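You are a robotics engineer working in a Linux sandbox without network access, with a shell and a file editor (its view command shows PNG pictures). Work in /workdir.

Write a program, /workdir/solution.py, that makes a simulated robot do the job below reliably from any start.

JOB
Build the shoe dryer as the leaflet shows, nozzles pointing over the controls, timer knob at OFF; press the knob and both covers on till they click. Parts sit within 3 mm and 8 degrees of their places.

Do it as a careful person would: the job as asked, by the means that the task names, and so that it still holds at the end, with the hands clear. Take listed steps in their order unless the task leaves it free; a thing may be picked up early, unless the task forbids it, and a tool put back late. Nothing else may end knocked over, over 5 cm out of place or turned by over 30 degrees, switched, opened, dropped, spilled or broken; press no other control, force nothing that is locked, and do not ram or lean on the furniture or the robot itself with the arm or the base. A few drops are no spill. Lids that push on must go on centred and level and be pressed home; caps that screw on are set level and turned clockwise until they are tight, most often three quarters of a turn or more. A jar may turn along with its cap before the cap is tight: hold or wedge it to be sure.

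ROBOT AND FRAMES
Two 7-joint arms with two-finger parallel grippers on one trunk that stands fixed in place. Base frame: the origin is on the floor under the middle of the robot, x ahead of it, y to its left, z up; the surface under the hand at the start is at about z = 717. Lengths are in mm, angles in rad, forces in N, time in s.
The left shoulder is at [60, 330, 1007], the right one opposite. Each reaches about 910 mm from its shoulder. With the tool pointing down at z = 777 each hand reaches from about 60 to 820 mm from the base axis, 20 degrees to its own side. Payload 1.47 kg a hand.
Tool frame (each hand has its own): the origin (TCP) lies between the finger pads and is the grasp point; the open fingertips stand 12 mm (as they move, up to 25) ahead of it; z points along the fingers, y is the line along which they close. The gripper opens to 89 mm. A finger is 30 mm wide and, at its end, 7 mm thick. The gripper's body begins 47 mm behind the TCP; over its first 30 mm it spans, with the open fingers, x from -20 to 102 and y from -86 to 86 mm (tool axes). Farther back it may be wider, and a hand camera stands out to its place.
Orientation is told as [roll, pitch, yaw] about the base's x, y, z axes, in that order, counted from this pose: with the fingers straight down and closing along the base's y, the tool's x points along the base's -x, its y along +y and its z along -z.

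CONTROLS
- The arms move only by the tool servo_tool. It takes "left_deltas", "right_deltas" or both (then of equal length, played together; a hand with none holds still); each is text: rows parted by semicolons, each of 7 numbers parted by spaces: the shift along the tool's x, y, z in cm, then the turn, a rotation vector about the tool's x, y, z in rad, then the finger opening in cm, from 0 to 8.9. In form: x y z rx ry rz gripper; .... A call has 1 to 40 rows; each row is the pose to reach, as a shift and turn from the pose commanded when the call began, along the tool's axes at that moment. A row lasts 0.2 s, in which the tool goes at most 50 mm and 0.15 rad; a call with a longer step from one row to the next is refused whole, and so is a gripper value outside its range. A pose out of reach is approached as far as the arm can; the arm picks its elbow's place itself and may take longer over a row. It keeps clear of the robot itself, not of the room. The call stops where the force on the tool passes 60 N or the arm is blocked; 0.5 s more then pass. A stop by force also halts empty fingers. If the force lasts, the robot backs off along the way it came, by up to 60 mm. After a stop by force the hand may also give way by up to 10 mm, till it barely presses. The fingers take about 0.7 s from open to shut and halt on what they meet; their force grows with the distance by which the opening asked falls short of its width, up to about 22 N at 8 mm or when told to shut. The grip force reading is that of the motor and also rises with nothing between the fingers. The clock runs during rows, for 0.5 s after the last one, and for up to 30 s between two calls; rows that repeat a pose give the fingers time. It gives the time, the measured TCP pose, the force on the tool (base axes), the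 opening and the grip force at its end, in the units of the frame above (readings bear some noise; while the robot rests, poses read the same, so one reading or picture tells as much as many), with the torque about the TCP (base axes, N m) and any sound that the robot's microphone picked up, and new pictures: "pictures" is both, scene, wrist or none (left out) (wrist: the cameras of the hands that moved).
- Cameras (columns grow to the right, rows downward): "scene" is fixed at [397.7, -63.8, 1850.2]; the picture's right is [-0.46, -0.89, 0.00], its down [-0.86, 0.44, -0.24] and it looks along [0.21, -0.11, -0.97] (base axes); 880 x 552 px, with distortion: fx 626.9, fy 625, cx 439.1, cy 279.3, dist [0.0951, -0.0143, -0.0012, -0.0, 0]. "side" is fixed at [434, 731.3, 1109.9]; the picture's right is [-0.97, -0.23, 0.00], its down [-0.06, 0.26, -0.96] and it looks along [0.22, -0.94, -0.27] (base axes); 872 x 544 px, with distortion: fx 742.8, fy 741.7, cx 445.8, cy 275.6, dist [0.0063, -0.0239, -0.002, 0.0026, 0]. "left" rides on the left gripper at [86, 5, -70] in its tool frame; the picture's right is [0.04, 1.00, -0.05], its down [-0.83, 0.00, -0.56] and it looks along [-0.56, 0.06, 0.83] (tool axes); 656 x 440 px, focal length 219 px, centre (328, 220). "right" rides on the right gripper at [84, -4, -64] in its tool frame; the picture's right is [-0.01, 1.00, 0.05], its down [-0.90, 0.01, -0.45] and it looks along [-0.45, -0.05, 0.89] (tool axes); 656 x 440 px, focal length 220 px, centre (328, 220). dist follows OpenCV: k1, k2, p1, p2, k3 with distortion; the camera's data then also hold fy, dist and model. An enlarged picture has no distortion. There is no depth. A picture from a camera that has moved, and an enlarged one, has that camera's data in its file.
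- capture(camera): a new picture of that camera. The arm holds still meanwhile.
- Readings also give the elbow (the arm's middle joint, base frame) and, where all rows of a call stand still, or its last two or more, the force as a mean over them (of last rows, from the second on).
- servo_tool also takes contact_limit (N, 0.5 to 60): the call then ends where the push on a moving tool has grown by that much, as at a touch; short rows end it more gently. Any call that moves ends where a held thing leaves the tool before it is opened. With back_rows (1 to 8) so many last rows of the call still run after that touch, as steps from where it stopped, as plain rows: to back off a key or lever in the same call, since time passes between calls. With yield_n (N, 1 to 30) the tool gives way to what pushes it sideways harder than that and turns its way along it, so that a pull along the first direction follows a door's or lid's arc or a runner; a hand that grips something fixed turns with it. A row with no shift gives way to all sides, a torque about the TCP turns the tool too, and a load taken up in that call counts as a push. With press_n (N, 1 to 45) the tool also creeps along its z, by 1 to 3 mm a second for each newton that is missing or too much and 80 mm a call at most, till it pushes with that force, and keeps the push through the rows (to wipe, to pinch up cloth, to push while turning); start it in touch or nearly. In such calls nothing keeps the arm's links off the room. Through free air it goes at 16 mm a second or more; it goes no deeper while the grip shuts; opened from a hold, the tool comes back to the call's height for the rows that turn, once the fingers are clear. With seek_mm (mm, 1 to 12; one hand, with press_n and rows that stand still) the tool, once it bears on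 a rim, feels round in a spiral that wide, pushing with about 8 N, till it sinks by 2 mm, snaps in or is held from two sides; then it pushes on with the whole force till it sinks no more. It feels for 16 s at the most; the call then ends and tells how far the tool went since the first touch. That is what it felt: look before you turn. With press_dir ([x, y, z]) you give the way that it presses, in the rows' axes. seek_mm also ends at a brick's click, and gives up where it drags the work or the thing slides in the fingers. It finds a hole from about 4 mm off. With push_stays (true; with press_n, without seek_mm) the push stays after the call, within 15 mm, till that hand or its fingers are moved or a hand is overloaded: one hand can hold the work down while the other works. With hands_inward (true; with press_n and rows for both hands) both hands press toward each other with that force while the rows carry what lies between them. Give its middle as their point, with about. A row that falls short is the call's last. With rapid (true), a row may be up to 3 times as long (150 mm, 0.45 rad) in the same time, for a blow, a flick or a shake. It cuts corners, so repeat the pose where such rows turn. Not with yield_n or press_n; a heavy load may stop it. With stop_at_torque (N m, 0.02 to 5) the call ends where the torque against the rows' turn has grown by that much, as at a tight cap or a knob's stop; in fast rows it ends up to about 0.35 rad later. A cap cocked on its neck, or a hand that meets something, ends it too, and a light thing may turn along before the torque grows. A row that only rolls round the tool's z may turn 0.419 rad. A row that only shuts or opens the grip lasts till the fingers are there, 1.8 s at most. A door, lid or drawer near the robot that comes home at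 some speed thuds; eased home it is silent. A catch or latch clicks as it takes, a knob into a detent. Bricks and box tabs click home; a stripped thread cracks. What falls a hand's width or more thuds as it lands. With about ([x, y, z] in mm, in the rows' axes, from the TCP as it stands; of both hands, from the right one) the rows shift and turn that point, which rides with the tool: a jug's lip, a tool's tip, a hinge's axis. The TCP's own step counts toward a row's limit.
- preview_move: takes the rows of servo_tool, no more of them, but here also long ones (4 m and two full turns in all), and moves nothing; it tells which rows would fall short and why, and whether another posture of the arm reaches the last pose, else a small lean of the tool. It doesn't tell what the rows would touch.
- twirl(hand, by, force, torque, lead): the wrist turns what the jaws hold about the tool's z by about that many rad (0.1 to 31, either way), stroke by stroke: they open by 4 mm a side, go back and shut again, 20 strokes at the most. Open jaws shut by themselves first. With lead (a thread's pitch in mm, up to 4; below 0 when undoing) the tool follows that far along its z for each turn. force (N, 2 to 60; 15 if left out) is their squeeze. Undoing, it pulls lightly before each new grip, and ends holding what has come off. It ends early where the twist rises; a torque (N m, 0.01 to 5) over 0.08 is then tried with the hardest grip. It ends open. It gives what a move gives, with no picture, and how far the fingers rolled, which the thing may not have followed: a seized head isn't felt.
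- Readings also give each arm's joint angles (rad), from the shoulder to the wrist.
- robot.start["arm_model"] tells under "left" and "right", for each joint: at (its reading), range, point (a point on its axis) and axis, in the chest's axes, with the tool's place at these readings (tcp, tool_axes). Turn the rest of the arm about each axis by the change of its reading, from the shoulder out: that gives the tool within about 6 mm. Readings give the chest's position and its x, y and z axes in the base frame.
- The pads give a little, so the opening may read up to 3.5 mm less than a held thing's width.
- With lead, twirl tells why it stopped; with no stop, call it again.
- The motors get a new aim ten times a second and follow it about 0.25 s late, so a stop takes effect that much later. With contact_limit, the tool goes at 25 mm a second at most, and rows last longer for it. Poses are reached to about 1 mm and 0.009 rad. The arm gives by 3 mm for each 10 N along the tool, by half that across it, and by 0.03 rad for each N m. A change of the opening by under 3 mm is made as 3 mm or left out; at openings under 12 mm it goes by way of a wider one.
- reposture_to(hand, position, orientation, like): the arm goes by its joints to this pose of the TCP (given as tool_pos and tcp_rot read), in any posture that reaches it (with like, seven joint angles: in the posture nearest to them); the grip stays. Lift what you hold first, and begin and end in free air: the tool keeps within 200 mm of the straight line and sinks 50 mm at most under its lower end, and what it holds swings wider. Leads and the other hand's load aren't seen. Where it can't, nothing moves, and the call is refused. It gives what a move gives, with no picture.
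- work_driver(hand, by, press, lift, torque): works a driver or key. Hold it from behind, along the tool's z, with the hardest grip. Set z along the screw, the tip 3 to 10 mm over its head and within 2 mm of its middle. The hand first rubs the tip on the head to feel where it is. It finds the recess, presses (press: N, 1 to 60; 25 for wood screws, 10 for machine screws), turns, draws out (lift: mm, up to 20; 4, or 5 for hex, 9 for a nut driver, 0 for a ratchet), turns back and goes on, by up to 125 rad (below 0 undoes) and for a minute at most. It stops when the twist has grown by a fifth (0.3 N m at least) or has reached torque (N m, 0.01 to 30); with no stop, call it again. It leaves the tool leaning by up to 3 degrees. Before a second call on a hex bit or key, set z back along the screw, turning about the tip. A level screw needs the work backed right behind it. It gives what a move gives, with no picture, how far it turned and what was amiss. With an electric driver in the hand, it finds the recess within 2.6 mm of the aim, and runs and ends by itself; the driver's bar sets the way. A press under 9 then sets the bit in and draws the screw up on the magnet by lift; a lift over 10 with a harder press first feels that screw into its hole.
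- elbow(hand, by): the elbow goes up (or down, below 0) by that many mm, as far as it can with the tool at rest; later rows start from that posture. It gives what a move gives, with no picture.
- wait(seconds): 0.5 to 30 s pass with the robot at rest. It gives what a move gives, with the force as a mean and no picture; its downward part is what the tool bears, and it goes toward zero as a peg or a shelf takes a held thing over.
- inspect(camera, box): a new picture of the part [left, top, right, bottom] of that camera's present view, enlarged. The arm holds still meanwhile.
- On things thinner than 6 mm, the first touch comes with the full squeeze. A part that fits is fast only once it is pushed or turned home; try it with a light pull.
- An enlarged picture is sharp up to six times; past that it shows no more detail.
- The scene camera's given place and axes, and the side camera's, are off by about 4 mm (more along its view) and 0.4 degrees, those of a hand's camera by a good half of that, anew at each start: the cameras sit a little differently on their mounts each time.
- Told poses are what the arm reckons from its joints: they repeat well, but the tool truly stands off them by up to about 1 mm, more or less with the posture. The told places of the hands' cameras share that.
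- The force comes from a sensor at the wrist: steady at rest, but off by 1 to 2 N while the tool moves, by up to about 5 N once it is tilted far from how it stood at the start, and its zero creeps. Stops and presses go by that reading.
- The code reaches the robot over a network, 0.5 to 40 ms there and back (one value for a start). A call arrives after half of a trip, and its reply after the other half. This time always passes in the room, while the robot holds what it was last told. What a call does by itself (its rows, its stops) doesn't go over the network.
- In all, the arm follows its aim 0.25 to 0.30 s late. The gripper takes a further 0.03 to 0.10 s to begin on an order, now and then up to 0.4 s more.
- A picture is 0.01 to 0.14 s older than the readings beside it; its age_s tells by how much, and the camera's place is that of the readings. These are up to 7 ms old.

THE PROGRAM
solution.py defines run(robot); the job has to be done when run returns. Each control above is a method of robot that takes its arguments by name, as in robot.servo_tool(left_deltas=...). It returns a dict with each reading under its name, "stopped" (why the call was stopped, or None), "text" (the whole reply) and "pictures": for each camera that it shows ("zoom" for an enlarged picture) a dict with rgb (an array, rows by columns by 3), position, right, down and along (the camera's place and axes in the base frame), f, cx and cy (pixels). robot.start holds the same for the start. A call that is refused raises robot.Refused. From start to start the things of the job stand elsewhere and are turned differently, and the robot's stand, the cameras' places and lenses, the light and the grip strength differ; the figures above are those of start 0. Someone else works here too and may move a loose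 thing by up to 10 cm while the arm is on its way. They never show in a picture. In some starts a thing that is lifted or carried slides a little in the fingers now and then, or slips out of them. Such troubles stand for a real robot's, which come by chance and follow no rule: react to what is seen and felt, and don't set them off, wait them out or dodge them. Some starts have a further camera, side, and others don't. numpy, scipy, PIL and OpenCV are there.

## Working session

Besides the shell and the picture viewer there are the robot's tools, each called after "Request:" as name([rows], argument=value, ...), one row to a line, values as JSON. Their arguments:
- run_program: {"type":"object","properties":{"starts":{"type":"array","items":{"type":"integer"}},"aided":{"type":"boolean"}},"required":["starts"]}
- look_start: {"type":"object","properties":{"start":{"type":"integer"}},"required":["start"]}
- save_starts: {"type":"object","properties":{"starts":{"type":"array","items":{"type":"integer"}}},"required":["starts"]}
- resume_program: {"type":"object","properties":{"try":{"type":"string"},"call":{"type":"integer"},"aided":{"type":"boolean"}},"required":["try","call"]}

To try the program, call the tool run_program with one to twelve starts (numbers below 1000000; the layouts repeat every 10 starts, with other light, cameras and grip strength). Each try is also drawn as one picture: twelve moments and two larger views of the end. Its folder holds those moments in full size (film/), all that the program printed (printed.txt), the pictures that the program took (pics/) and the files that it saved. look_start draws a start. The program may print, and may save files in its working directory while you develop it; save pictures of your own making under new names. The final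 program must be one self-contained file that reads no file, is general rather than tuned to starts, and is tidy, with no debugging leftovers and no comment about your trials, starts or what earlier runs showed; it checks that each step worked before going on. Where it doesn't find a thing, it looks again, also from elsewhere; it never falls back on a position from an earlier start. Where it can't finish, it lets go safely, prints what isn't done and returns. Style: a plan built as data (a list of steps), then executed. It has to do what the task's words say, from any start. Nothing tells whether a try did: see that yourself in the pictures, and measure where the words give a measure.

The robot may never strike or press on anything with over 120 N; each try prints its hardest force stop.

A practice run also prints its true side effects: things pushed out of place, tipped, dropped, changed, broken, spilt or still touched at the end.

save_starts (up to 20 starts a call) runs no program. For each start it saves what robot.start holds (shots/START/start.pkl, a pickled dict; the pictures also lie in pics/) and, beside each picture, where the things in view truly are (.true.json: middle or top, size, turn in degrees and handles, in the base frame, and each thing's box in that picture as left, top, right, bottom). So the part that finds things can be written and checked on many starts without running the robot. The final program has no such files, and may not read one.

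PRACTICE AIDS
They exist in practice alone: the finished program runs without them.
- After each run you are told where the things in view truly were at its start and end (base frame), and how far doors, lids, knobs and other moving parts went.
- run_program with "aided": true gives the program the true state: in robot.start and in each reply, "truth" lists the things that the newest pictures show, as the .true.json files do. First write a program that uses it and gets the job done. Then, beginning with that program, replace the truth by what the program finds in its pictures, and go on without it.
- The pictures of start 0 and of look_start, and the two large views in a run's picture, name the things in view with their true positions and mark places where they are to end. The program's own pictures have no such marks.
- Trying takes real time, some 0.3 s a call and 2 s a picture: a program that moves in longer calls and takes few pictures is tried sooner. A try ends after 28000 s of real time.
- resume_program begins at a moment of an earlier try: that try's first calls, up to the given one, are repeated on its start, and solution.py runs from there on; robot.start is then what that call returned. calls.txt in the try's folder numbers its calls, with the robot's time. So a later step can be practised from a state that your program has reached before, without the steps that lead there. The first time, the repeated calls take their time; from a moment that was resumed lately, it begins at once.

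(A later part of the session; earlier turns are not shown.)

```bash
cd /workdir && cat src/j_plan.py
```

```text
# ======================================================================================
# Choosing grasps, and places at which to take a part anew
# ======================================================================================

STAND_OFF = 45.0        # the straight way to a grasp
MOST_LEAN = 1.1
MOVE_COST = 2.5


@dataclass(eq=False)
class Spot:
    """A pose of a part that is reached, and left, straight up and down."""
    pose: np.ndarray
    depth: float = 0.0      # how far the part is in or over something else there
    cost: float = 0.0
    host: Thing = None      # what takes the part there
    step: Step = None       # the leaflet's step that puts it there
    short: float = 0.0      # how far above its seat the part is let go
    fall: np.ndarray = None     # the way that the part is to tip over once it is let go

    @property
    def rise(self):
        return max(self.depth + 12, 25)

    @property
    def end(self):
        return shifted(self.pose, -Z * self.short)


@dataclass
class Move:
    thing: Thing
    arm: Arm
    grasp: np.ndarray       # the tool's pose in the part's frame
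    width: float
    source: Spot
    target: Spot
    openings: tuple         # for taking and for letting go
    cost: float             # of all moves still to come
    goals: list


def grasps_on(kind, grip):
    """For every pitch, the few best places of the pads on these faces: (tool pose, cost)."""
    width, side = kind.scale * grip.width, X + Y - grip.axis
    face = kind.scale * np.array([u * side + v * Z for u in np.unique(np.linspace(*grip.across, 13))
                                  for v in np.unique(np.linspace(*grip.height, 13))])
    aside, bite = np.array(list(itertools.product(range(-14, 15, 2), (5, 6, 7, 8, 9, 10, 12, 14, 17, 21, 26)))).T
    cloud, reach = kind.shape.cloud, fingertips(width)
    wider = np.abs(cloud @ grip.axis) > width / 2 + 0.5
    for pitch in np.radians(np.arange(0, 360, 10)):
        ahead = np.sin(pitch) * side - np.cos(pitch) * Z
        across = np.cross(grip.axis, ahead)
        tips = np.outer(face.mean(0) @ across + aside, across) + np.outer((face @ ahead).min() + bite, ahead)

        def under_pads(points, inset):
            beside, behind = (tips @ across)[:, None] - points @ across, (tips @ ahead)[:, None] - points @ ahead
            return (np.abs(beside) < PAD_HALF_WIDTH - 2 * inset) & (behind > inset) & (behind < PAD_LENGTH - 4 * inset)

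        extent = np.array([length(np.ptp(face[held], axis=0)) if held.any() else 0 for held in under_pads(face, 1.5)])
        able = (extent > 4) & ~under_pads(cloud[wider], -1).any(1) & (tips @ ahead - (cloud @ ahead).min() < reach + 38)
        costs = 0.5 * (7 / np.maximum(extent, 1)) ** 2 + (3 / bite) ** 2 + (aside / 25) ** 2
        corners = tips[:, None] + np.outer([-PAD_HALF_WIDTH, PAD_HALF_WIDTH], across)
        heights = [apply(rest, corners)[..., 2].min(1) for rest in kind.rests if -rest[2, :3] @ ahead > np.cos(MOST_LEAN)]
        choices = [able & (bite <= 10), able & np.all(np.array(heights) > 1.9, 0)]
        choices += [able & (height > least) for height in heights for least in (1.9, 4.6, 7, POCKET_DEPTH + 2, 18)]
        for k in {np.where(choice, costs, np.inf).argmin() for choice in choices if choice.any()}:
            yield pose(tips[k] - reach * ahead, np.column_stack([across, grip.axis, ahead])), costs[k]


@functools.cache
def grasps_of(kind, skewed):
    """All grasps of a kind: (the tool's pose in its frame, width, cost, skew)."""
    found = []
    for grip in kind.grips:
        width = kind.scale * grip.width
        for T, cost in grasps_on(kind, grip):
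            if kind.is_round:
                found += [(spin(angle) @ T, width, cost, 0) for angle in np.arange(24) * np.pi / 12]
            else:
                for skew in (0, -0.2, 0.2, -0.4, 0.4) if skewed else (0,):
                    aslant = T @ turned(np.eye(4), X * skew, [0, -np.sign(skew) * width / 2, fingertips(width)])
                    found += [(aslant @ spin(flip), width, cost + 8 * abs(skew), skew) for flip in (0, np.pi)]
    return found


class Planner:
    """Finds the cheapest chain of moves that takes a thing to one of the goals, by way of stations."""

    def __init__(self, bench, thing, goals, stations=(), skewed=False, without=()):
        self.bench, self.thing = bench, thing
        self.rooms = [Room(bench, arm, (thing, *without)) for arm in bench.arms]
        self.spots, self.goals = [Spot(thing.pose, 18), *stations, *goals], len(goals)
        held = [(inv(thing.pose) @ arm.pose, arm.opening, 0, 0) for arm in bench.arms if arm.load is thing]
        self.grasps, self.widths, self.grasp_costs, self.skews = map(np.array, zip(*held, *grasps_of(thing.kind, skewed)))
        every = np.ones(len(self.grasps), bool)
        wanted = [every if stations else np.isfinite(self.rough_costs(arm, self.spots[0], every)) for arm in bench.arms]
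        self.costs = np.array([[self.rough_costs(arm, spot, which) for spot in self.spots]
                               for arm, which in zip(bench.arms, wanted)])
        self.openings = np.zeros(self.costs.shape)
        turns = thing.pose[:3, :3] @ self.grasps[:, :3, :3]
        for hand, arm in enumerate(bench.arms):
            for T, cost, within in [(arm.pose, -0.5, 0.12)] + [(T, 2.0, 0.5) for T in thing.failed_grasps]:
                if length(T[:3, 3] - thing.middle) < 150:
                    self.costs[hand, 0] += cost * (length(rotvec(turns @ T[:3, :3].T)) < within)
            if held:
                self.costs[hand, 0] = np.inf
            if arm.load is thing:
                self.costs[hand, 0, 0], self.openings[hand, 0, 0] = 0, arm.opening

    def rough_costs(self, arm, spot, wanted):
        """What each grasp costs at this spot, as far as reach and the floor tell."""
        lean = np.arccos(np.clip(-self.grasps[:, :3, 2] @ spot.pose[2, :3], -1, 1))
        flanges = apply(spot.pose, self.grasps[:, :3, 3] - arm.tool_length * self.grasps[:, :3, 2])
        numbers = np.flatnonzero(wanted & (lean < MOST_LEAN) & ((self.skews == 0) | (spot.step is None))
                                 & (length(flanges - arm.shoulder) < arm.upper_arm + arm.forearm + arm.wrist_offset))
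        poses, costs = spot.pose @ self.grasps[numbers], np.full(len(lean), np.inf)
        tips = poses[:, :3, 3] + fingertips(self.widths[numbers])[:, None] * poses[:, :3, 2]
        able = np.all([self.bench.above_floor(tips + side * PAD_HALF_WIDTH * poses[:, :3, 0]) > 1.2 for side in (1, -1)], 0)
        poses, numbers = poses[able], numbers[able]
        strain = np.maximum(arm.strain(poses), arm.strain(shifted(poses, Z * spot.rise), 0.5))
        costs[numbers] = strain + 0.8 * lean[numbers] ** 2 + 0.4
        return costs

    def check(self, hand, place, numbers):
        """Puts in the true costs of these grasps, by the room that the hand has, and the best openings."""
        room, spot = self.rooms[hand], self.spots[place]
        poses, widths = spot.pose @ self.grasps[numbers], self.widths[numbers]

        def risk(offsets, openings):
            way = np.vstack([shifted(poses, offset) for offset in offsets])
            centres, radii = room.arm.balls(way, np.tile(openings, len(offsets)))
            things, floor = (free.reshape(len(offsets), len(poses), -1).min(0)
                             for free in (room.clearance(centres, radii), self.bench.above_floor(centres) - radii))
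            tip = radii < 6
            shares = np.array([1.0 / np.maximum(floor[:, tip].min(1), 0.01), 1.0 / np.maximum(things[:, tip].min(1), 0.01),
                               3.0 / np.maximum(np.minimum(things, floor)[:, ~tip].min(1), 0.01)])
            return np.where(shares.max(0) > 1, np.inf, [0.6, 4, 3] @ shares ** 2)

        closed = risk([Z * spot.rise * share for share in (0, 0.5, 1)], widths)
        extras = [(16, 0), (10, 0.2), (6, 0.9)] if place < len(self.spots) - self.goals else [(9, 0), (5, 0.3)]
        sizes = np.array([widths + extra + 25 * np.abs(self.skews[numbers]) for extra, _ in extras])
        opened = np.array([cost + risk([-back * poses[:, :3, 2] for back in (0, 20, STAND_OFF)], size)
                           for size, (_, cost) in zip(sizes, extras)])
        self.costs[hand, place, numbers] += np.maximum(closed, opened.min(0)) - 0.4
        self.openings[hand, place, numbers] = sizes[opened.argmin(0), np.arange(len(poses))]

    def is_covered(self):
        """Whether something lies on the thing or hangs over it."""
        shape, T = self.thing.body
        upper = apply(T, shape.skin[shape.skin_normals @ T[2, :3] > 0.5])
        way = np.vstack([upper + Z * up for up in np.arange(4, self.spots[0].rise, 4)])
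        return np.sum(self.rooms[0].trees[0][0].query(way, distance_upper_bound=2)[0] < 2) > 8

    def first_move(self, most=4):
        if self.is_covered():
            return None
        spot_costs, first_goal = np.array([spot.cost for spot in self.spots]), len(self.spots) - self.goals
        for attempt in range(120):
            costs = self.costs + (self.openings == 0) * 0.01 * attempt
            reached, layers = np.r_[0, np.full(len(self.spots) - 1, np.inf)], []
            for _ in range(most if first_goal > 1 else 1):
                taken = costs[:, :first_goal] + reached[:first_goal, None] + self.grasp_costs + MOVE_COST
                put = costs + taken.min(1)[:, None] + spot_costs[:, None]
                reached = put.min((0, 2))
                layers.append((taken, put, reached))
            totals = np.array([layer[2][first_goal:] for layer in layers])
            if np.isinf(totals.min()):
                return None
            count, goal = np.unravel_index(totals.argmin(), totals.shape)
            source, unchecked = first_goal + goal, False
            for taken, put, _ in layers[count::-1]:
                target = source
                hand, number = np.unravel_index(put[:, target].argmin(), put[:, target].shape)
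                source = taken[hand, :, number].argmin()
                for place in (source, target):
                    if self.openings[hand, place, number] == 0:
                        worth = self.costs[hand, source] + self.costs[hand, target] + self.grasp_costs
                        open_ones = np.flatnonzero(np.isfinite(worth) & (self.openings[hand, place] == 0))
                        self.check(hand, place, np.union1d(open_ones[np.argsort(worth[open_ones])[:10 + attempt]], [number]))
                        unchecked = True
            if not unchecked:
                return Move(self.thing, self.bench.arms[hand], self.grasps[number], self.widths[number],
                            self.spots[0], self.spots[target], tuple(self.openings[hand, [0, target], number]),
                            totals.min(), self.spots[first_goal:])
        return None


def goals_for(step, steps, base, kind):
    """The spots at which a part is right for this step. A fan may be let go once it is on its spindle."""
    below = [other.thing for other in steps if other.picture < step.picture and other.place[:2] == step.place[:2]]
    host = below[-1] if kind.name == "nozzle" else base
    alike = [spin(angle) for angle in np.arange(kind.turns) * 2 * np.pi / kind.turns]
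    if kind.name in TUBE_LENGTH:
        alike += [turned(T, X * np.pi, kind.shape.middle) for T in alike]
    shorts = (6, 9, 12, 15) if kind.name == "fan wheel" else (0,)
    return [Spot(shifted(step.seat(base) @ T, Z * short), step.depth * kind.scale - short, 0.15 * short, host, step, short)
            for T in alike for short in shorts]


def spots_on_board(bench, kind, rests, but=()):
    """These rests, turned all ways, at roomy places for the left arm, for the right one and for both."""
    board = bench.board
    grid = apply(board.pose, list(itertools.product(*(np.arange(45 - half, half - 44, 15) for half in board.half), [0])))
    others = [apply(T, shape.cloud) for shape, T in bench.bodies(but)]
    room = cKDTree(np.vstack(others + [bench.clutter])[:, :2]).query(grid[:, :2])[0]
    reaches = np.array([length((grid - arm.shoulder)[:, :2]) for arm in bench.arms])
    worth = np.minimum(room, 75) + 0.3 * np.minimum(-board.beyond(grid).max(1), 80)
    places = {np.argmax(worth - 0.4 * np.maximum(reach - 600, 0) - 0.02 * length(grid - board.pose[:3, 3]))
              for reach in (*reaches, reaches.max(0))}
    spans = [length(apply(rest, kind.shape.corners)[:, :2]).max() for rest in rests]
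    return [Spot(pose(grid[k]) @ spin(yaw) @ rest, cost=(25 / (room[k] - span + 10)) ** 2)
            for k in places for rest, span in zip(rests, spans) if room[k] > span + 4
            for yaw in heading(board.pose[:, 0]) + np.arange(8) * np.pi / 4]


def stations_for(bench, thing, at_need=False, away_from=None):
    """Spots at which the thing stays put: on the board, and for a nozzle also in the free holders.

    At need it may also be let go a little above the board.
    """
    kind, upright = thing.kind, thing.pose[2, 2] > 0.8
    if kind.name == "nozzle":
        rests = kind.rests[1:len(kind.usual)]
    elif upright:
        rests = kind.rests[:1]
    elif kind.is_round:
        rests = kind.rests[:1] + [kind.rests[2] @ spin(angle) for angle in np.arange(8) * np.pi / 4]
    else:
        rests = kind.rests
    stations = spots_on_board(bench, kind, rests, () if away_from else (thing,))
    stations += [Spot(shifted(spot.pose, Z * 12), cost=spot.cost + 3, short=12) for spot in stations if at_need]
    if kind.name == "nozzle":
        parts = cKDTree(np.vstack([apply(other.pose, other.kind.shape.cloud)
                                   for other in bench.known((thing,)) if other.kind.name != "holder"]))
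        spots = [Spot(holder.pose @ spin(yaw), HOLDER_HEIGHT, 0.3, holder)
                 for holder in bench.known() if holder.kind.name == "holder" for yaw in (0, np.pi)]
        stations += [spot for spot in spots if parts.query(apply(spot.pose, kind.shape.cloud))[0].min() > 4]
    return [spot for spot in stations if not away_from or length(spot.pose[:3, 3] - away_from.middle) > 130]


def tipping_spots(bench, thing):
    """Spots from which a thing that lies on an awkward side tips over onto a handy one, once let go."""
    kind, spots = thing.kind, []
    handy = kind.rests[1 if kind.name == "nozzle" else 0][:3, :3]
    if handy[2] @ thing.pose[2, :3] > 0.7:
        return spots
    for axis in (X, Y, -X, -Y):
        heights = [apply(kind.grounded(rot(axis * np.radians(k)) @ handy), kind.shape.weight_at)[2] for k in range(90)]
        balance = np.radians(np.cumprod(np.diff(heights) > 0).sum())
        for share in (0.4, 0.54, 0.61, 0.68):
            tilted = rot(axis * share * balance) @ handy
            spots += [Spot(spot.pose, cost=spot.cost + 6 * share, fall=np.cross(Z, spot.pose[:3, :3] @ tilted.T @ axis))
                      for spot in spots_on_board(bench, kind, [kind.grounded(tilted)], (thing,))]
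    return spots


def best_move(bench, things, goals, without=()):
    """The first move of the cheapest chain for any of the things; stations and skewed grasps only at need."""
    moves = []
    for fair, with_stations, skewed in [(0, False, False), (7, True, False), (np.inf, True, True)]:
        if goals and all(move.cost > fair for move in moves):
            planners = (Planner(bench, thing, goals, stations_for(bench, thing, skewed) if with_stations else (),
                                skewed, without) for thing in things if not (skewed and thing.kind.is_round))
            moves += filter(None, (planner.first_move() for planner in planners))
    return min(moves, key=lambda move: move.cost, default=None)


def clearing_move(bench, thing, goals, depth=2):
    """A move that takes away what keeps the hands from the thing."""
    neighbours = sorted((other for other in bench.known((thing,)) if other in bench.loose()),
                        key=lambda other: length((other.middle - thing.middle)[:2]))[:5]
    if not depth or not best_move(bench, [thing], goals, neighbours):
        return None
    for other in neighbours[::-1]:
        fewer = [blocker for blocker in neighbours if blocker is not other]
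        if fewer and best_move(bench, [thing], goals, fewer):
            neighbours = fewer
    for blocker in neighbours:
        places = stations_for(bench, blocker, True, thing)
        if move := best_move(bench, [blocker], places) or clearing_move(bench, blocker, places, depth - 1):
            return move
    return None


@dataclass
class Touch:
    """The shut fingertips set on top of a thing."""
    thing: Thing
    arm: Arm
    pose: np.ndarray


def touch_on(bench, thing):
    """The easiest way to lay an edge of the fingertips level on the middle of the thing's top."""
    cloud = apply(thing.pose, thing.kind.shape.skin)
    top = cloud[cloud[:, 2] > cloud[:, 2].max() - 2].mean(0)
    if thing.kind.name != "nozzle":
        top[:2] = thing.middle[:2]
    tips, found = oblong(2 * PAD_HALF_WIDTH, 14, fingertips(0)), []
    for axis, lean, yaw in itertools.product((X, Y), 0.15 * np.arange(-6, 7), np.arange(24) * np.pi / 12):
        R = rot(Z * yaw) @ TOOL_DOWN @ rot(axis * lean)
        corners = tips @ R.T
        found.append((pose(top - corners[corners[:, 2] < corners[:, 2].min() + 0.1].mean(0), R), abs(lean)))
    poses, leans = map(np.array, zip(*found))
    costs = np.array([arm.strain(poses) + arm.strain(shifted(poses, Z * 20), 0.5) + 3 * leans + length(arm.shoulder - top) / 40
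                      + 0.3 * length(rotvec(poses[:, :3, :3] @ arm.pose[:3, :3].T)) for arm in bench.arms])
    rooms = [Room(bench, arm, (thing,)) for arm in bench.arms]
    for hand, k in zip(*np.unravel_index(np.argsort(costs, None)[:np.isfinite(costs).sum()], costs.shape)):
        if rooms[hand].freedom(np.array([shifted(poses[k], Z * up) for up in (8, 25)]), 0).min() > 6:
            return Touch(thing, bench.arms[hand], poses[k])
    return None


def actions_for(bench, things, goals):
    """What can be done to get one of the things to one of the goals, the most direct first; None where nothing can.

    A touch stands for drawing a thing nearer that lies too far off to be grasped.
    """
    yield best_move(bench, things, goals)
    for thing in things:
        yield best_move(bench, [thing], tipping_spots(bench, thing))
    for thing in things:
        yield clearing_move(bench, thing, goals) or clearing_move(bench, thing, tipping_spots(bench, thing))
    for thing in things:
        if all(length((thing.middle - arm.shoulder)[:2]) > 720 for arm in bench.arms):
            yield touch_on(bench, thing)
```

```bash
cd /workdir && cat src/k_eyes.py
```

```text
# ======================================================================================
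# Keeping track of where things are
# ======================================================================================

TOLD_TABLE_HEIGHT = 717.0
CONTENTS = {"nozzle": 4, "drip cup": 4, "air filter": 1, "fan wheel": 1, "intake cover": 1, "long tube": 2,
            "short tube": 2, "cedar cover": 1, "cedar block": 1, "timer knob": 1, "holder": 4, "peg": 4}
SIGHT, HIGH_SIGHT = unit([-0.5, 0, 1]), unit([-0.25, 0, 1])     # lines of sight in the tool frame


class Eyes:
    """Takes the pictures, and keeps the bench true to them."""

    def __init__(self, robot, arms):
        self.robot, self.arms = robot, arms
        self.correction, self.palette = np.eye(4), None
        self.handled = []       # the corners of parts as they were taken or let go since the last review
        self.overview = Photo(take_picture(robot, "scene", None))
        self.bench = Bench(arms, find_board(self.overview, TOLD_TABLE_HEIGHT + BOARD_THICKNESS))

    def from_scene(self, region):
        picture = mosaic(self.robot, "scene", self.overview, region.corners(), 3)
        return Photo(picture, self.correction, palette=self.palette)

    def region(self, centre, half):
        return Slab(pose([*centre[:2], self.bench.board.z], self.bench.board.pose[:3, :3]), np.ones(2) * half)

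    @property
    def everywhere(self):
        return Slab(self.bench.board.pose, self.bench.board.half + [180, 120])

    def go_and_see(self, arm, target, distances, bonus, sight=SIGHT):
        room = Room(self.bench, arm)
        for T in itertools.islice(room.viewpoints(target, distances, sight, 0, bonus), 5):
            if room.route(arm.aim, T, 0):
                travel(self.bench, arm, T, 0)
                return True
        return False

    def go_near(self, thing):
        """Brings a hand's camera close to the thing, and gives that arm."""
        for arm in sorted(self.arms, key=lambda a: length(a.shoulder - thing.middle)):
            if self.go_and_see(arm, thing.middle, [170, 210, 260], lambda sights, _: -sights[:, 2]):
                return arm
        raise Trouble(f"no hand can get a look at the {thing.kind.name}")

    # ---- the first look round

    def survey(self):
        """Measures the base, the cameras and the kit's scale; finds the parts and what stands round them."""
        bench, shape = self.bench, Shape(*base_form(), spacing=2.5)
        guess = find_base(self.overview, bench.board, shape)
        views, rounds = [], []
        for arm in self.arms:
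            views += [(arm.side, photo) for photo in self.views_of_base(arm, guess[:3, 3])]
            rounds += [(arm.side, photos) for photos in self.views_round_board(arm)]
        rest(bench, self.arms)
        self.overview = Photo(take_picture(self.robot, "scene", None))
        whole = self.from_scene(self.everywhere)
        views += [(side, photo) for side, photos in rounds for photo in photos]
        views.append(("scene", whole.crop(apply(guess, shape.corners), 50)))
        sightings = [(camera, photo, locate_base(photo, shape, guess)) for camera, photo in views
                     if photo.open_to(apply(guess, shape.corners)).mean() > 0.7]
        log('sightings', [(c[0], round(float(f.support), 2)) for c, _, f in sightings])  #DEV
        sightings = [(camera, photo, fit) for camera, photo, fit in sightings
                     if (fit.support > 0.7 and fit.doubt < 1) or camera == "scene"]
        if len(sightings) < 3:
            raise Trouble("the hands' cameras do not show the base")
        base_pose, scale, corrections = calibrate(sightings, guess)

        self.correction = corrections["scene"]
        for photo in (self.overview, whole):
            photo.correct(self.correction)
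        for camera, photo in views:
            photo.correct(corrections[camera])
        kinds = make_kinds(scale)
        bench.board = find_board(self.overview, base_pose[2, 3] - scale * BASE_HEIGHT)
        bench.base = Thing(kinds["base"], base_pose)
        bench.things = [bench.base] + [Thing(kinds[name]) for name, count in CONTENTS.items() for _ in range(count)]
        self.palette = whole.palette = Palette([whole], bench.deck, bench.board)
        for arm in self.arms:
            own = [photo for side, photo in views if side == arm.side] or [whole]
            arm.correction, arm.palette = corrections[arm.side], Palette(own, bench.deck, bench.board)

        points = np.vstack([np.zeros((0, 3))] + [edge_points(photos[0], photos[1:]) for _, photos in rounds])
        bench.note_leaflet(points)
        keep('survey', self, whole, points)  #DEV
        find_missing(bench, whole, self.everywhere, bench.things)
        bench.note_clutter(points)
        snap('survey', [from_above(whole, self.everywhere, 0.8)], bench.bodies(), bench.bodies())  #DEV

    def views_of_base(self, arm, target):
        turns = []

        def novelty(sights, rotations):
            apart = [np.minimum(length(rotvec(rotations @ R.T)), 1.5) + 2 * np.minimum(length(sights - R @ SIGHT), 0.6)
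                     for R in turns]
            return 3 * np.min(apart, 0) if turns else 0

        while len(turns) < 3 and self.go_and_see(arm, target, [240, 280, 330, 390], novelty):
            turns.append(arm.pose[:3, :3])
            yield arm.photo()

    def views_round_board(self, arm):
        """Groups of four photos of the board's ends and of its far side, each taken a little apart."""
        board = self.bench.board
        for side, far in [(-1, 0), (0, 1), (1, 0)]:
            target = apply(board.pose, [side * (board.half[0] + 60), far * board.half[1], 110])
            wanted = unit(board.pose[:3, :3] @ [0.55 * side, 0.6, -1])
            if arm is min(self.arms, key=lambda a: length(a.shoulder - target)) and self.go_and_see(
                    arm, target, [420, 490, 570], lambda sights, _: -5 * length(sights - wanted), HIGH_SIGHT):
                first, back = arm.aim, unit((arm.shoulder - arm.aim[:3, 3]) * [1, 1, 0])
                inward = np.cross(Z, back) * np.sign(np.cross(Z, back) @ (board.pose - first)[:3, 3])
                photos = [arm.photo()]
                for offset in (60 * back, 60 * back + 60 * inward, 15 * back + 60 * inward):
                    travel(self.bench, arm, shifted(first, offset))
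                    photos.append(arm.photo())
                yield photos[2:] + photos[:2]

    # ---- from above

    def review(self):
        """With the arms at rest, looks closely at all that has changed since the last time."""
        bench = self.bench
        rest(bench, self.arms)
        self.follow_base()
        before, self.overview = self.overview, Photo(take_picture(self.robot, "scene", None), self.correction)
        change = np.log((self.overview.blurred(1.1) + 15) / (before.blurred(1.1) + 15))
        inside = outline_mask(self.overview, self.everywhere.corners())
        changed = (np.abs(change - np.median(change[inside], 0)).max(2) > 0.11) & inside
        while self.handled:
            changed |= outline_mask(self.overview, self.handled.pop())
        count, labels = cv2.connectedComponents(cv2.dilate(changed.astype(np.uint8), disc(31)))
        places = []
        for patch in (changed & (labels == label) for label in range(1, count)):
            if patch.sum() > 12:
                points = apply(inv(bench.board.pose), self.overview.on_level(pixels_of(patch), bench.board.z))
                middle = apply(bench.board.pose, (points.min(0) + points.max(0)) / 2)
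                region = self.region(middle, np.ptp(points[:, :2], axis=0) / 2 + 60)
                places.append((self.from_scene(region), region))
                for thing in bench.known():
                    if thing.kind.grips and patch[silhouette(self.overview, *thing.body)].mean() > 0.05:
                        self.check_from_above(thing, places[-1][0])
        for photo, region in places:
            find_missing(bench, photo, region, bench.things)
            snap('review', [photo], bench.bodies(), bench.bodies())  #DEV

    def follow_base(self):
        """The base stands loose on the board. Finds it again, however far it has been pushed."""
        bench, (shape, T) = self.bench, self.bench.base.body
        level, best = spring((30, 30, 0.01), (0.01, 0.01, 10)), Fit(T, 0.0, 0.0, np.inf)
        near = [(np.zeros(3), 0)]
        far = sorted(((np.array([x, y, 0]), yaw) for x, y in itertools.product(range(-105, 106, 15), repeat=2)
                      for yaw in (0, 0.2, -0.2) if np.hypot(x, y) < 115), key=lambda push: length(push[0]) + 200 * abs(push[1]))
        for margin, pushes in ((25, near), (140, far)):
            photo = self.from_scene(Slab(T, bench.deck.half + margin))
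            coarse = photo.crop(apply(T, shape.corners), margin, 1.0)
            for shift, yaw in pushes:
                fit = fit_shape(shape, shifted(T, shift) @ spin(yaw), [coarse], level, reaches=(12, 8, 5, 3))
                riders = [(thing.kind.shape, fit.pose @ inv(T) @ thing.pose) for thing in bench.known() if thing.fitted]
                best = fit_shape(shape, fit.pose, [photo], level, riders, (3, 2, 1.5, 1)) if fit.support > 0.3 else fit
                if best.support > 0.65:
                    log('  base', best.support, (best.pose - T)[:3, 3], np.degrees(gap(best.pose, T)[1]))  #DEV
                    if np.dot(gap(best.pose, T), (1, 100)) > 1.2:
                        bench.move_base(best.pose)
                    return
        raise Trouble("the base is not in sight")

    def check_from_above(self, thing, photo):
        fit = fit_at_rest(self.bench, thing.kind, thing.pose, photo, (thing,), fit_part if thing.fitted else fit_from_around)
        log('  review', thing.kind.name, thing.fitted, fit.support, fit.seen, (fit.pose - thing.pose)[:3, 3])  #DEV
        if fit.seen < 3 * thing.kind.shape.radius:
            return
        if fit.support < (0.3 if thing.fitted else 0.55):
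            thing.pose, thing.fitted = None, False
        elif not thing.fitted and np.dot(gap(fit.pose, thing.pose), (1, 20)) > 3:
            thing.pose = fit.pose
        elif length(apply(fit.pose, thing.kind.shape.middle) - thing.middle) > 3:
            thing.fitted = False

    def search_for(self, things):
        """Looks all over for things whose place is not known: from above, then with the hands' cameras."""
        bench = self.bench
        rest(bench, self.arms)
        find_missing(bench, self.from_scene(self.everywhere), self.everywhere, things)
        for along, across in itertools.product((-1, -0.5, 0, 0.5, 1), (-0.6, 0.6)):
            if any(thing.pose is not None for thing in things):
                break
            target = apply(bench.board.pose, [*bench.board.half * (along, across), 20])
            arm = min(self.arms, key=lambda a: length(a.shoulder - target))
            region = self.region(target, 150)
            if self.go_and_see(arm, target, [300, 360, 420], lambda sights, _: -4 * sights[:, 2], HIGH_SIGHT):
                find_missing(bench, arm.photo(region.corners()), region, things)

    def look_again(self, things):
        """Takes a fresh and close look at things that could not be found or taken."""
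        for thing in things:
            with contextlib.suppress(Trouble):
                if thing.pose is not None:
                    self.look_closely(self.go_near(thing), thing)
        if missing := [thing for thing in things if thing.pose is None]:
            self.search_for(missing)

    # ---- from the hand

    def look_closely(self, arm, thing):
        """Brings the pose of a loose thing up to date from the hand's camera."""
        bench, kind, middle = self.bench, thing.kind, thing.middle
        self.handled.append(thing.corners)
        photo = arm.photo(thing.corners, 30)
        fit = fit_from_around(kind, thing.pose, [photo], bench.bodies((thing,)), rest_spring(lift=2, tilt=5))
        log('  close', kind.name, fit.support, fit.seen, fit.doubt, (fit.pose - thing.pose)[:3, 3], show(fit.pose), snap('close', [photo], [(kind.shape, fit.pose)], bench.bodies((thing,))), vs_truth(arm, kind, fit.pose))  #DEV
        thing.pose = None
        if fit.support < 0.75:
            find_missing(bench, photo, self.region(middle, 30 + 2 * kind.shape.radius), [thing], max(fit.support, 0.68))
        if thing.pose is None and fit.support > 0.5:
            thing.pose = shifted(fit.pose, Z * bench.sunk(kind.shape, fit.pose))
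        if thing.pose is None:
            bench.phantoms.append((kind, middle))
            thing.failed_grasps.append(arm.pose)
            raise Trouble(f"the {kind.name} is not where it was seen")

    def look_in_hand(self, arm, more_photos=()):
        """Brings the pose of what the hand holds up to date."""
        thing = arm.load
        photos, others = [arm.photo(thing.corners, 12), *more_photos], self.bench.bodies((thing,))
        pads, axes = apply(arm.pose, Z * (fingertips(arm.opening) - 6)), arm.pose[:3, :3]
        stiffness = spring((3, 1, 3), (2, 6, 2), axes)
        best = fit_part(thing.kind, thing.pose, photos, others, stiffness, (3, 2, 1.5, 1, 0.7))
        slips = [(0 * Y, 0 * Y, 0.88)] + [(Y * size, 0 * Y, 0.88) for size in (0.1, -0.1)]
        slips += [(0 * Y, way * size, 0.8) for size in (6, -6) for way in (Z, X)]
        slips += [(way * size, 0 * Y, 0.72) for size in (0.22, -0.22, 0.45, -0.45) for way in (Y, X)]
        for turn, shift, good_enough in slips:
            if best.support < good_enough:
                start = shifted(turned(thing.pose, axes @ turn, pads), axes @ shift)
                fit = fit_part(thing.kind, start, photos, others, stiffness / 9, (6, 4, 3, 2, 1.5, 1, 0.7))
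                best = fit if fit.support > best.support + 0.02 else best
        log('  in hand', thing.kind.name, best.support, best.seen, best.doubt, (best.pose - thing.pose)[:3, 3] @ axes, np.degrees(rotvec(best.pose[:3, :3] @ thing.pose[:3, :3].T) @ axes), snap('hand', photos[:1], [(thing.kind.shape, best.pose)], others), vs_truth(arm, thing.kind, best.pose))  #DEV
        if best.support > 0.4:
            thing.pose = best.pose
            arm.hold(thing)

    def seat_as_seen(self, arm, spot):
        """The spot's pose as this hand's camera shows it now, and the photos."""
        if spot.host is None:
            return spot.pose, []
        photos = [arm.photo(spot.pose[None, :3, 3] + Z * spot.depth, 50), arm.photo()]
        for give, reaches in [(1.5, (3, 2, 1.5, 1, 0.7)), (8, (9, 6, 4, 3, 2, 1.5, 1, 0.7))]:
            fit = fit_shape(*spot.host.body, photos, spring((give, give, 1), (0.4, 0.4, 0.7 * give)),
                            self.bench.bodies((spot.host,)), reaches)
            if fit.support > 0.75:
                break
        seat = fit.pose @ inv(spot.host.pose) @ spot.pose
        log('  seat', spot.host.kind.name, fit.support, fit.seen, fit.doubt, (seat - spot.pose)[:3, 3], np.degrees(rotvec(seat[:3, :3] @ spot.pose[:3, :3].T)), snap('seat', photos[:1], [(spot.host.kind.shape, fit.pose)], self.bench.bodies((spot.host,))))  #DEV
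        if fit.support < 0.45 and fit.seen > 60:
            raise Trouble(f"the {spot.host.kind.name} is not where it was seen")
        return seat, photos

    def misfit(self, arm, thing, spot):
        """How a part that was let go lies off its seat: aside, above, and in its angle."""
        seat, photos = self.seat_as_seen(arm, spot)
        seat, others = shifted(seat, -Z * spot.short), self.bench.bodies((thing,))
        photos[1] = arm.photo(thing.corners, 15)
        fit = max((fit_part(thing.kind, T, photos, others, spring((0.7, 0.7, 5), (2, 2, 6)), (3, 2, 1.5, 1, 0.7))
                   for T in (seat, thing.pose)), key=lambda fit: fit.support)
        off = inv(seat) @ fit.pose
        turn = rotvec(off[:3, :3]) * [1, 1, thing.kind.turns == 1 or not thing.kind.is_round]
        shift = (fit.pose - seat)[:3, 3]
        log('  misfit', thing.kind.name, fit.support, fit.seen, shift, np.degrees(turn), snap('fitted', photos[1:], [(thing.kind.shape, fit.pose)], others), vs_truth(arm, thing.kind, fit.pose))  #DEV
        if fit.support < 0.35 and fit.seen > 60:
            thing.pose = None
            raise Trouble(f"the {thing.kind.name} is not in its seat")
        thing.pose = spot.end @ off
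        return length(shift[:2]), shift[2], length(turn)
```

```bash
cd /workdir && cat src/l_work.py src/z_dev.py dev/t_find.py
```

```text
# ======================================================================================
# The work
# ======================================================================================

MOST_TURNS, MOST_FAILURES = 90, 10


class Worker:
    """Takes parts, puts them in place, and checks each of these acts."""

    def __init__(self, eyes, steps):
        self.eyes, self.bench, self.steps = eyes, eyes.bench, steps

    def advance(self, due):
        """Does one thing toward one of these steps."""
        options = []
        for step in due:
            things = [thing for thing in self.bench.loose() if thing.kind.name == step.part]
            goals = goals_for(step, self.steps, self.bench.base, things[0].kind)
            things = [thing for thing in things if thing.pose is not None]
            for thing, goal in itertools.product(things, goals):
                distance, angle = gap(thing.pose, goal.end)
                if distance < 0.5 * step.depth + 2 and angle < 0.2 and thing.checks < 2 + step.clicks:
                    return self.finish(self.eyes.go_near(thing), thing, goal)
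            options.append(actions_for(self.bench, things, goals))
        action = next(filter(None, itertools.chain(map(next, options), *options)), None)
        if action is None:
            self.eyes.look_again([thing for thing in self.bench.loose() if any(step.part == thing.kind.name for step in due)])
            raise Trouble(f"no {due[0].part} could be found and taken")
        return self.draw_nearer(action) if isinstance(action, Touch) else self.put(self.take(action))

    def take(self, move):
        """Picks the thing up. Gives the move as it stands after the looks from close by."""
        bench, thing = self.bench, move.thing
        for tolerance in (1.5, 3, 5, 5):
            tell_move(move)  #DEV
            travel(bench, move.arm, thing.pose @ move.grasp @ pose(-Z * STAND_OFF), move.openings[0])
            self.eyes.look_closely(move.arm, thing)
            if np.dot(gap(thing.pose @ move.grasp, move.source.pose @ move.grasp), (1, 20)) > tolerance:
                move = self.replan(move)
            distance, angle = gap(move.arm.pose, thing.pose @ move.grasp @ pose(-Z * STAND_OFF))
            if distance < 12 and angle < 0.2:
                break
        else:
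            raise Trouble(f"the {thing.kind.name} does not look the same twice")
        tell_move(move)  #DEV
        arm, goal = move.arm, thing.pose @ move.grasp
        arm.glide(goal @ pose(-Z * (STAND_OFF - 10)), 15, move.openings[0])
        if arm.glide(goal @ inv(arm.pose) @ arm.aim, 4, contact_limit=5):
            if gap(arm.pose, goal)[0] > 3:
                thing.failed_grasps.append(goal)
                raise Trouble(f"the fingers met something on their way to the {thing.kind.name}")
            arm.glide(shifted(arm.aim, Z))
        arm.set_opening(move.width - 10)
        if arm.opening < arm.asked_opening + 3:
            thing.failed_grasps.append(goal)
            raise Trouble(f"the fingers missed the {thing.kind.name}")
        thing.pose = arm.pose @ inv(move.grasp)
        arm.hold(thing)
        if arm.glide(shifted(arm.aim, Z * move.source.rise), 5, contact_limit=20):
            thing.failed_grasps.append(goal)
            self.let_go(arm, move.openings[0])
            raise Trouble(f"the {thing.kind.name} is caught")
        self.eyes.look_in_hand(arm)
        distance, angle = gap(inv(arm.load_pose), move.grasp)
        return self.replan(move) if distance > 3 or angle > 0.08 else move

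    def replan(self, move):
        new = best_move(self.bench, [move.thing], move.goals)
        if new is None:
            raise Trouble(f"the {move.thing.kind.name} cannot be put in place as it lies")
        return new

    def put(self, move):
        arm, thing, spot = move.arm, move.thing, move.target
        travel(self.bench, arm, shifted(spot.pose, Z * spot.rise) @ inv(arm.load_pose))
        arm.clicked = False
        for attempt in range(3):
            seat, photos = self.eyes.seat_as_seen(arm, spot)
            self.eyes.look_in_hand(arm, photos[:1])
            if self.lower(arm, seat, spot, feel=attempt > 0):
                break
            arm.glide(shifted(arm.pose, Z * (seat[2, 3] + spot.rise - thing.pose[2, 3])), 5, contact_limit=25)
        else:
            thing.failed_grasps.append(arm.pose)
            raise Trouble(f"the {thing.kind.name} does not go into its seat")
        self.let_go(arm, move.openings[1], spot.fall)
        thing.failed_grasps, thing.checks, thing.clicked = [], 0, arm.clicked
        if spot.step:
            self.finish(arm, thing, spot)

    def lower(self, arm, seat, spot, feel):
        """Lowers the load onto or into its seat. Tells whether it is far enough in to be let go."""
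        def height():
            return arm.load.pose[2, 3] - seat[2, 3]

        arm.settle_at(shifted(seat, Z * (spot.depth + 4)) @ inv(arm.load_pose))
        beyond = 0 if spot.short else 1.5
        if spot.host is None:
            arm.glide(shifted(arm.aim, -Z * (height() + beyond)), 1.5, contact_limit=3)
            return height() < 5
        for _ in range(5):
            before = height()
            arm.glide(shifted(arm.aim, -Z * (before + beyond)), 2, contact_limit=6)
            log('  lowered', before, height())  #DEV
            stuck = before - height() < 0.7
            if stuck and feel and height() > spot.depth - 4:
                feel = False
                arm.push_down(10, seek_mm=4)
                log('  sought', height())  #DEV
            elif stuck or height() < 2.5:
                break
        return height() < (2.5 if spot.short else np.clip(0.45 * spot.depth, 2, 7))

    def let_go(self, arm, opening, fall=None):
        self.eyes.handled += [arm.load.corners] if arm.load else []
        arm.load = None
        if length(arm.force) > 5:
            arm.follow([arm.pose])
        arm.set_opening(max(opening, arm.opening + 4) if fall is None else arm.opening + 6)
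        if fall is not None:
            arm.glide(shifted(arm.aim, 20 * fall), 3)
        arm.glide(arm.aim @ pose(-Z * STAND_OFF), 10)

    def finish(self, arm, thing, spot):
        """Checks a part in its seat, and presses it home where it has to click or stands proud."""
        name, step = thing.kind.name, spot.step
        thing.checks += 1
        aside, above, angle = self.eyes.misfit(arm, thing, spot)
        if aside > 4 or angle > 0.15:
            thing.checks += 2
            raise Trouble(f"the {name} sits askew")
        if above > 1.8 or aside > 1.8 or (step.clicks and not thing.clicked):
            arm = self.press(thing, step.clicks)
            aside, above, angle = self.eyes.misfit(arm, thing, spot)
        if aside > 2.5 or above > 2.2 or angle > 0.11:
            raise Trouble(f"the {name} is not home")
        if step.clicks and not thing.clicked and (thing.checks < 2 or above > 1):
            raise Trouble(f"the {name} has not clicked")
        log('FITTED', name, thing.clicked)  #DEV
        thing.pose, thing.fitted, thing.checks, step.thing = spot.end, True, 0, thing

    def set_tips_on(self, touch):
        travel(self.bench, touch.arm, shifted(touch.pose, Z * 20), 0)
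        touch.arm.clicked = False
        touch.arm.glide(shifted(touch.pose, -Z * 12), 2.5, contact_limit=3)

    def press(self, thing, till_it_clicks):
        """Presses on the thing with shut fingers. Gives the arm that did it."""
        touch = touch_on(self.bench, thing)
        if touch is None:
            raise Trouble(f"the fingers cannot get on top of the {thing.kind.name}")
        arm = touch.arm
        self.set_tips_on(touch)
        for force in (16, 26, 33, 39, 45) if till_it_clicks else (10 * thing.checks,):
            if arm.push_down(force, slant=0.2 if thing.checks % 2 else 0.1) or arm.clicked:
                break
        arm.glide(shifted(touch.pose, Z * 5), 12)
        arm.glide(shifted(touch.pose, Z * 25) @ pose(-Z * 20), 12)
        thing.clicked |= arm.clicked
        return arm

    def draw_nearer(self, touch):
        arm = touch.arm
        self.set_tips_on(touch)
        arm.push_down(4, stroke(arm.aim, shifted(arm.aim, 70 * unit((arm.shoulder - touch.thing.middle) * [1, 1, 0])), 5))
        arm.glide(shifted(arm.aim, Z * 40), 10)
        touch.thing.pose = None

    def free_hands(self):
        """Sets down what a hand holds, and draws the hands back from the work."""
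        for arm in self.bench.arms:
            if arm.load:
                with contextlib.suppress(Trouble):
                    if move := best_move(self.bench, [arm.load], stations_for(self.bench, arm.load, True)):
                        self.put(move)
            with contextlib.suppress(Trouble):
                if arm.load:
                    arm.glide(shifted(arm.aim, -Z * self.bench.above_floor(arm.load.corners).min()), 4, contact_limit=4)
            if gap(arm.pose, arm.home)[0] > 15 and (arm.load or Room(self.bench, arm).freedom(arm.pose[None], arm.opening)[0] < 6):
                self.let_go(arm, arm.opening + 10)


def execute(worker, steps):
    """Works through the steps in the leaflet's order; a step that has come undone is done again."""
    failures = 0
    for turn in range(MOST_TURNS):
        checkpoint(worker, turn)  #DEV
        due = [step for step in steps if not step.done]
        if not due or failures == MOST_FAILURES:
            return
        for act in (lambda: worker.advance([step for step in due if step.picture == due[0].picture]), worker.eyes.review):
            try:
                act()
            except (Trouble, worker.eyes.robot.Refused) as trouble:
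                print(f"Trying anew: {trouble}.")
                log('TROUBLE', trouble)  #DEV
                failures += 1
                worker.free_hands()
        if sum(not step.done for step in steps) < len(due):
            failures = 0


def run(robot):
    robot = Counting(robot)  #DEV
    if resumed(robot): return  #DEV
    steps = leaflet_steps()
    try:
        arms = [Arm(robot, side) for side in HANDS]
        for arm in arms:
            arm.go_home_first()
        eyes = Eyes(robot, arms)
        eyes.survey()
        execute(Worker(eyes, steps), steps)
    except Trouble as trouble:
        print(f"Giving up: {trouble}.")
    left = [step.part for step in steps if not step.done]
    print(f"Not fitted: {', '.join(left)}." if left else "The shoe dryer is built.")


import pickle, time, os, sys
np.set_printoptions(precision=2, suppress=True, linewidth=220)
T0 = time.time()
LOGFILE = 'log.txt'
def log(*a):
    line = '%4d ' % (time.time() - T0) + ' '.join('%.2f' % v if isinstance(v, (float, np.floating)) else str(v) for v in a)
    if LOGFILE is None: print(line)
    else:
        with open(LOGFILE, 'a') as f: print(line, file=f)
def log_move(arm, batch, options, reply):
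    E = inv(batch[-1]) @ arm.pose
    extra = [l for l in reply['text'].splitlines() if not l.startswith(('left_', 'right_', 'chest', 'time', 'stopped', 'left joints', 'right joints', 'truth'))]
    log('   #%s' % getattr(arm.robot, '_n', '?'), 't=%.0f' % reply['time'], arm.side[0], len(batch), {k: (np.round(v, 2).tolist()) for k, v in options.items()} or '', 'at', arm.pose[:3, 3].round(1), 'err', (arm.pose[:3, 3] - batch[-1][:3, 3]).round(1), '%.3f' % gap(batch[-1], arm.pose)[1],
        'o', arm.opening, 'F', arm.force, 'elb %d' % length(arm.posture(arm.pose[None])['elbow'][0] - arm.elbow), reply['stopped'] or '', extra or '')
def pk(picture):
    p = dict(picture); p['rgb'] = cv2.imencode('.png', p['rgb'])[1]; return p
def show(T):
    return '%s yaw %.1f tilt %.1f' % (T[:3, 3].round(1), np.degrees(heading(T[:, 0])), np.degrees(np.arccos(np.clip(T[2, 2], -1, 1))))
def draw(ph, items, scale=1, others=()):
    im = cv2.resize(ph.rgb[..., ::-1], None, fx=scale, fy=scale, interpolation=cv2.INTER_AREA).copy()
    for shape, T in items:
        idx, tr = ph.lines_of(shape, T, others)
        for q, t in zip((ph.project(apply(T, shape.points[idx])) + 0.5) * scale - 0.5, tr):
            cv2.circle(im, tuple(np.round(q * 16).astype(int)), 12, (0, 255, 0) if t > 0.5 else (0, 255, 255), -1, cv2.LINE_AA, 4)
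    return im
NSNAP = [0]
def snap(name, photos, items, others=()):
    if LOGFILE is None: return
    os.makedirs('ov', exist_ok=True)
    for ph in photos:
        NSNAP[0] += 1
        cv2.imwrite('ov/%03d_%s.jpg' % (NSNAP[0], name.replace(' ', '_')), draw(ph, items, 1, others))
    return NSNAP[0]

import gzip, json
def cfg():
    try: return json.load(open('/workdir/dev/cfg.json'))
    except Exception: return {}
class Counting:
    def __init__(s, r): s._r, s._n, s.start, s.Refused, s.truth = r, 0, r.start, r.Refused, None
    def __getattr__(s, name):
        f = getattr(s._r, name)
        def call(**k):
            s._n += 1; reply = f(**k)
            if reply.get('truth') is not None: s.truth = reply['truth']
            return reply
        return call
class Pk(pickle.Pickler):
    def persistent_id(s, o):
        if isinstance(o, Counting): return ('robot',)
        if isinstance(o, Kind): return ('kind', o.name, float(o.scale))
        if isinstance(o, type) and globals().get(o.__name__) is o and o.__module__ == Pk.__module__: return ('class', o.__name__)
        if isinstance(o, dict) and o and all(isinstance(k, int) for k in o) and all(isinstance(v, np.ndarray) and v.ndim == 3 for v in o.values()): return ('empty',)
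        if isinstance(o, np.ndarray) and o.dtype == np.uint8 and o.ndim == 3: return ('png', cv2.imencode('.png', o)[1].tobytes())
def keep(name, *what):
    if LOGFILE is None: return
    os.makedirs('ck', exist_ok=True)
    with open('ck/%s.pkl' % name, 'wb') as f: Pk(f).dump(what)
def fetch(path, robot=None):
    kinds = {}
    class U(pickle.Unpickler):
        def persistent_load(s, p):
            if p[0] == 'robot': return robot
            if p[0] == 'class': return globals()[p[1]]
            if p[0] == 'empty': return {}
            if p[0] == 'png': return cv2.imdecode(np.frombuffer(p[1], np.uint8), 1)
            if not kinds: kinds.update(make_kinds(p[2]))
            return kinds[p[1]]
    return U(open(path, 'rb')).load()
def checkpoint(worker, turn):
    n = worker.eyes.robot._n
    log('==== turn', turn, 'call', n, 'done', sum(s.done for s in worker.steps), 'missing', [t.kind.name for t in worker.bench.things if t.pose is None])
    keep('%04d' % n, worker)
    c = cfg()
    if turn >= c.get('turns', 999) or os.path.exists('/workdir/dev/STOP'): raise Trouble('dev stop')
def resumed(robot):
    if robot.start['time'] < 5: return False
    c = cfg(); robot._n = c['call']
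    worker, = fetch('/workdir/runs/%s/ck/%04d.pkl' % (c['try'], c['call']), robot)
    for s, new in zip(worker.steps, leaflet_steps()): s.place, s.depth = new.place, new.depth
    worker.eyes.__dict__.setdefault("handled", [])
    for arm in worker.bench.arms: arm.clicked = False; arm.note(robot.start)
    try: (globals().get('experiment') or execute)(worker, worker.steps)
    except Trouble as t: print('end', t)
    print([s.part for s in worker.steps if not s.done])
    return True
def tell_move(m):
    ln = lambda S: np.degrees(np.arccos(-(S.pose @ m.grasp)[2, 2].clip(-1, 1)))
    log('MOVE', m.thing.kind.name, m.arm.side, 'cost', m.cost, 'lean %d>%d' % (ln(m.source), ln(m.target)), 'w', m.width, 'open', np.round(m.openings), 'tips', apply(m.grasp, Z * fingertips(m.width)).round(1), 'from', show(m.source.pose), 'to', 'seat' if m.target.step else 'holder' if m.target.host else 'board', show(m.target.pose), 'short', m.target.short)
TRUE_NAME = {'nozzle': 'toe nozzle', 'long tube': 'long air tube', 'short tube': 'short air tube'}
def vs_truth(arm, kind, T):
    truth = getattr(arm.robot, 'truth', None) or []
    if isinstance(truth, dict): truth = truth.get('things') or [t for v in truth.values() for t in (v['things'] if isinstance(v, dict) else v)]
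    mid = apply(T, kind.shape.middle)
    same = [t for t in truth if t['name'] == TRUE_NAME.get(kind.name, kind.name) and 'centre' in t]
    if not same: return ''
    t = min(same, key=lambda t: length(mid - t['centre']))
    return 'TRUE off %s yaw %s tilt %s' % ((mid - t['centre']).round(1), t.get('yaw'), t.get('tilt'))
exec(open('/workdir/dev/all.py').read())
import os
class R0:
    def __init__(s,st): s.start=st
def setup(run):
    if os.path.exists(f'/workdir/runs/{run}/ck/survey.pkl'):
        eyes,whole,pts=fetch(f'/workdir/runs/{run}/ck/survey.pkl'); return whole,eyes.bench
    D=pickle.load(open(f'runs/{run}/survey.pkl','rb')); B,sc,C=pickle.load(open(f'runs/{run}/cal.pkl','rb')); K=make_kinds(sc)
    st=D['start']; st['pictures']={c:unpk(p) for c,p in st['pictures'].items()}
    M=Photo(unpk(D['mosaic']),C['scene']); ph=Photo(unpk(D['scene']),C['scene'])
    bench=Bench([Arm(R0(st),s) for s in HANDS],find_board(ph,B[2,3]-BASE_HEIGHT*sc)); bench.base=Thing(K['base'],B)
    bench.things=[bench.base]+[Thing(K[n]) for n,c in CONTENTS.items() for _ in range(c)]
    M.palette=Palette([M],bench.deck,bench.board)
    return M,bench
def truth(s):
    out=[]
    for f in glob.glob(f'/workdir/shots/{s}/pics/*.true.json'):
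        tr=json.load(open(f)); out+=tr['things'] if isinstance(tr,dict) else tr
    return out
if __name__=='__main__':
    for run in sys.argv[1:]:
        M,b=setup(run); t=time.time(); lines=[]
        log=lambda *a: lines.append(a)
        find_missing(b,M,Slab(b.board.pose,b.board.half+[180,120]),b.things)
        tr=truth(int(run.split('start')[1])); bad=[]
        for th in b.loose():
            if th.pose is None: bad.append('MISSING '+th.kind.name); continue
            same=[u for u in tr if u['name']==TRUE_NAME.get(th.kind.name,th.kind.name) and 'centre' in u]
            tilt=np.degrees(np.arccos(th.pose[2,2].clip(-1,1)))
            if not same:
                if tilt>20: bad.append('%s tilt %d'%(th.kind.name,tilt))
                continue
            u=min(same,key=lambda u: length(th.middle-u['centre']))
            if length(th.middle-u['centre'])>8 or abs(tilt-u.get('tilt',0))>10: bad.append('%s off %s tilt %d/%d'%(th.kind.name,(th.middle-u['centre']).round(),tilt,u.get('tilt',0)))
        print(run,'%.0fs'%(time.time()-t),bad, sorted({(l[1][:7],l[3],round(float(l[4]),2),round(float(l[5]),2)) for l in lines if l[4]>0.5}), flush=True)
        fl=from_above(M,Slab(b.board.pose,b.board.half+[90,70]),0.65); cv2.imwrite(f'/workdir/v/find_{run}.jpg',draw(fl,b.bodies(),1,b.bodies()))
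```

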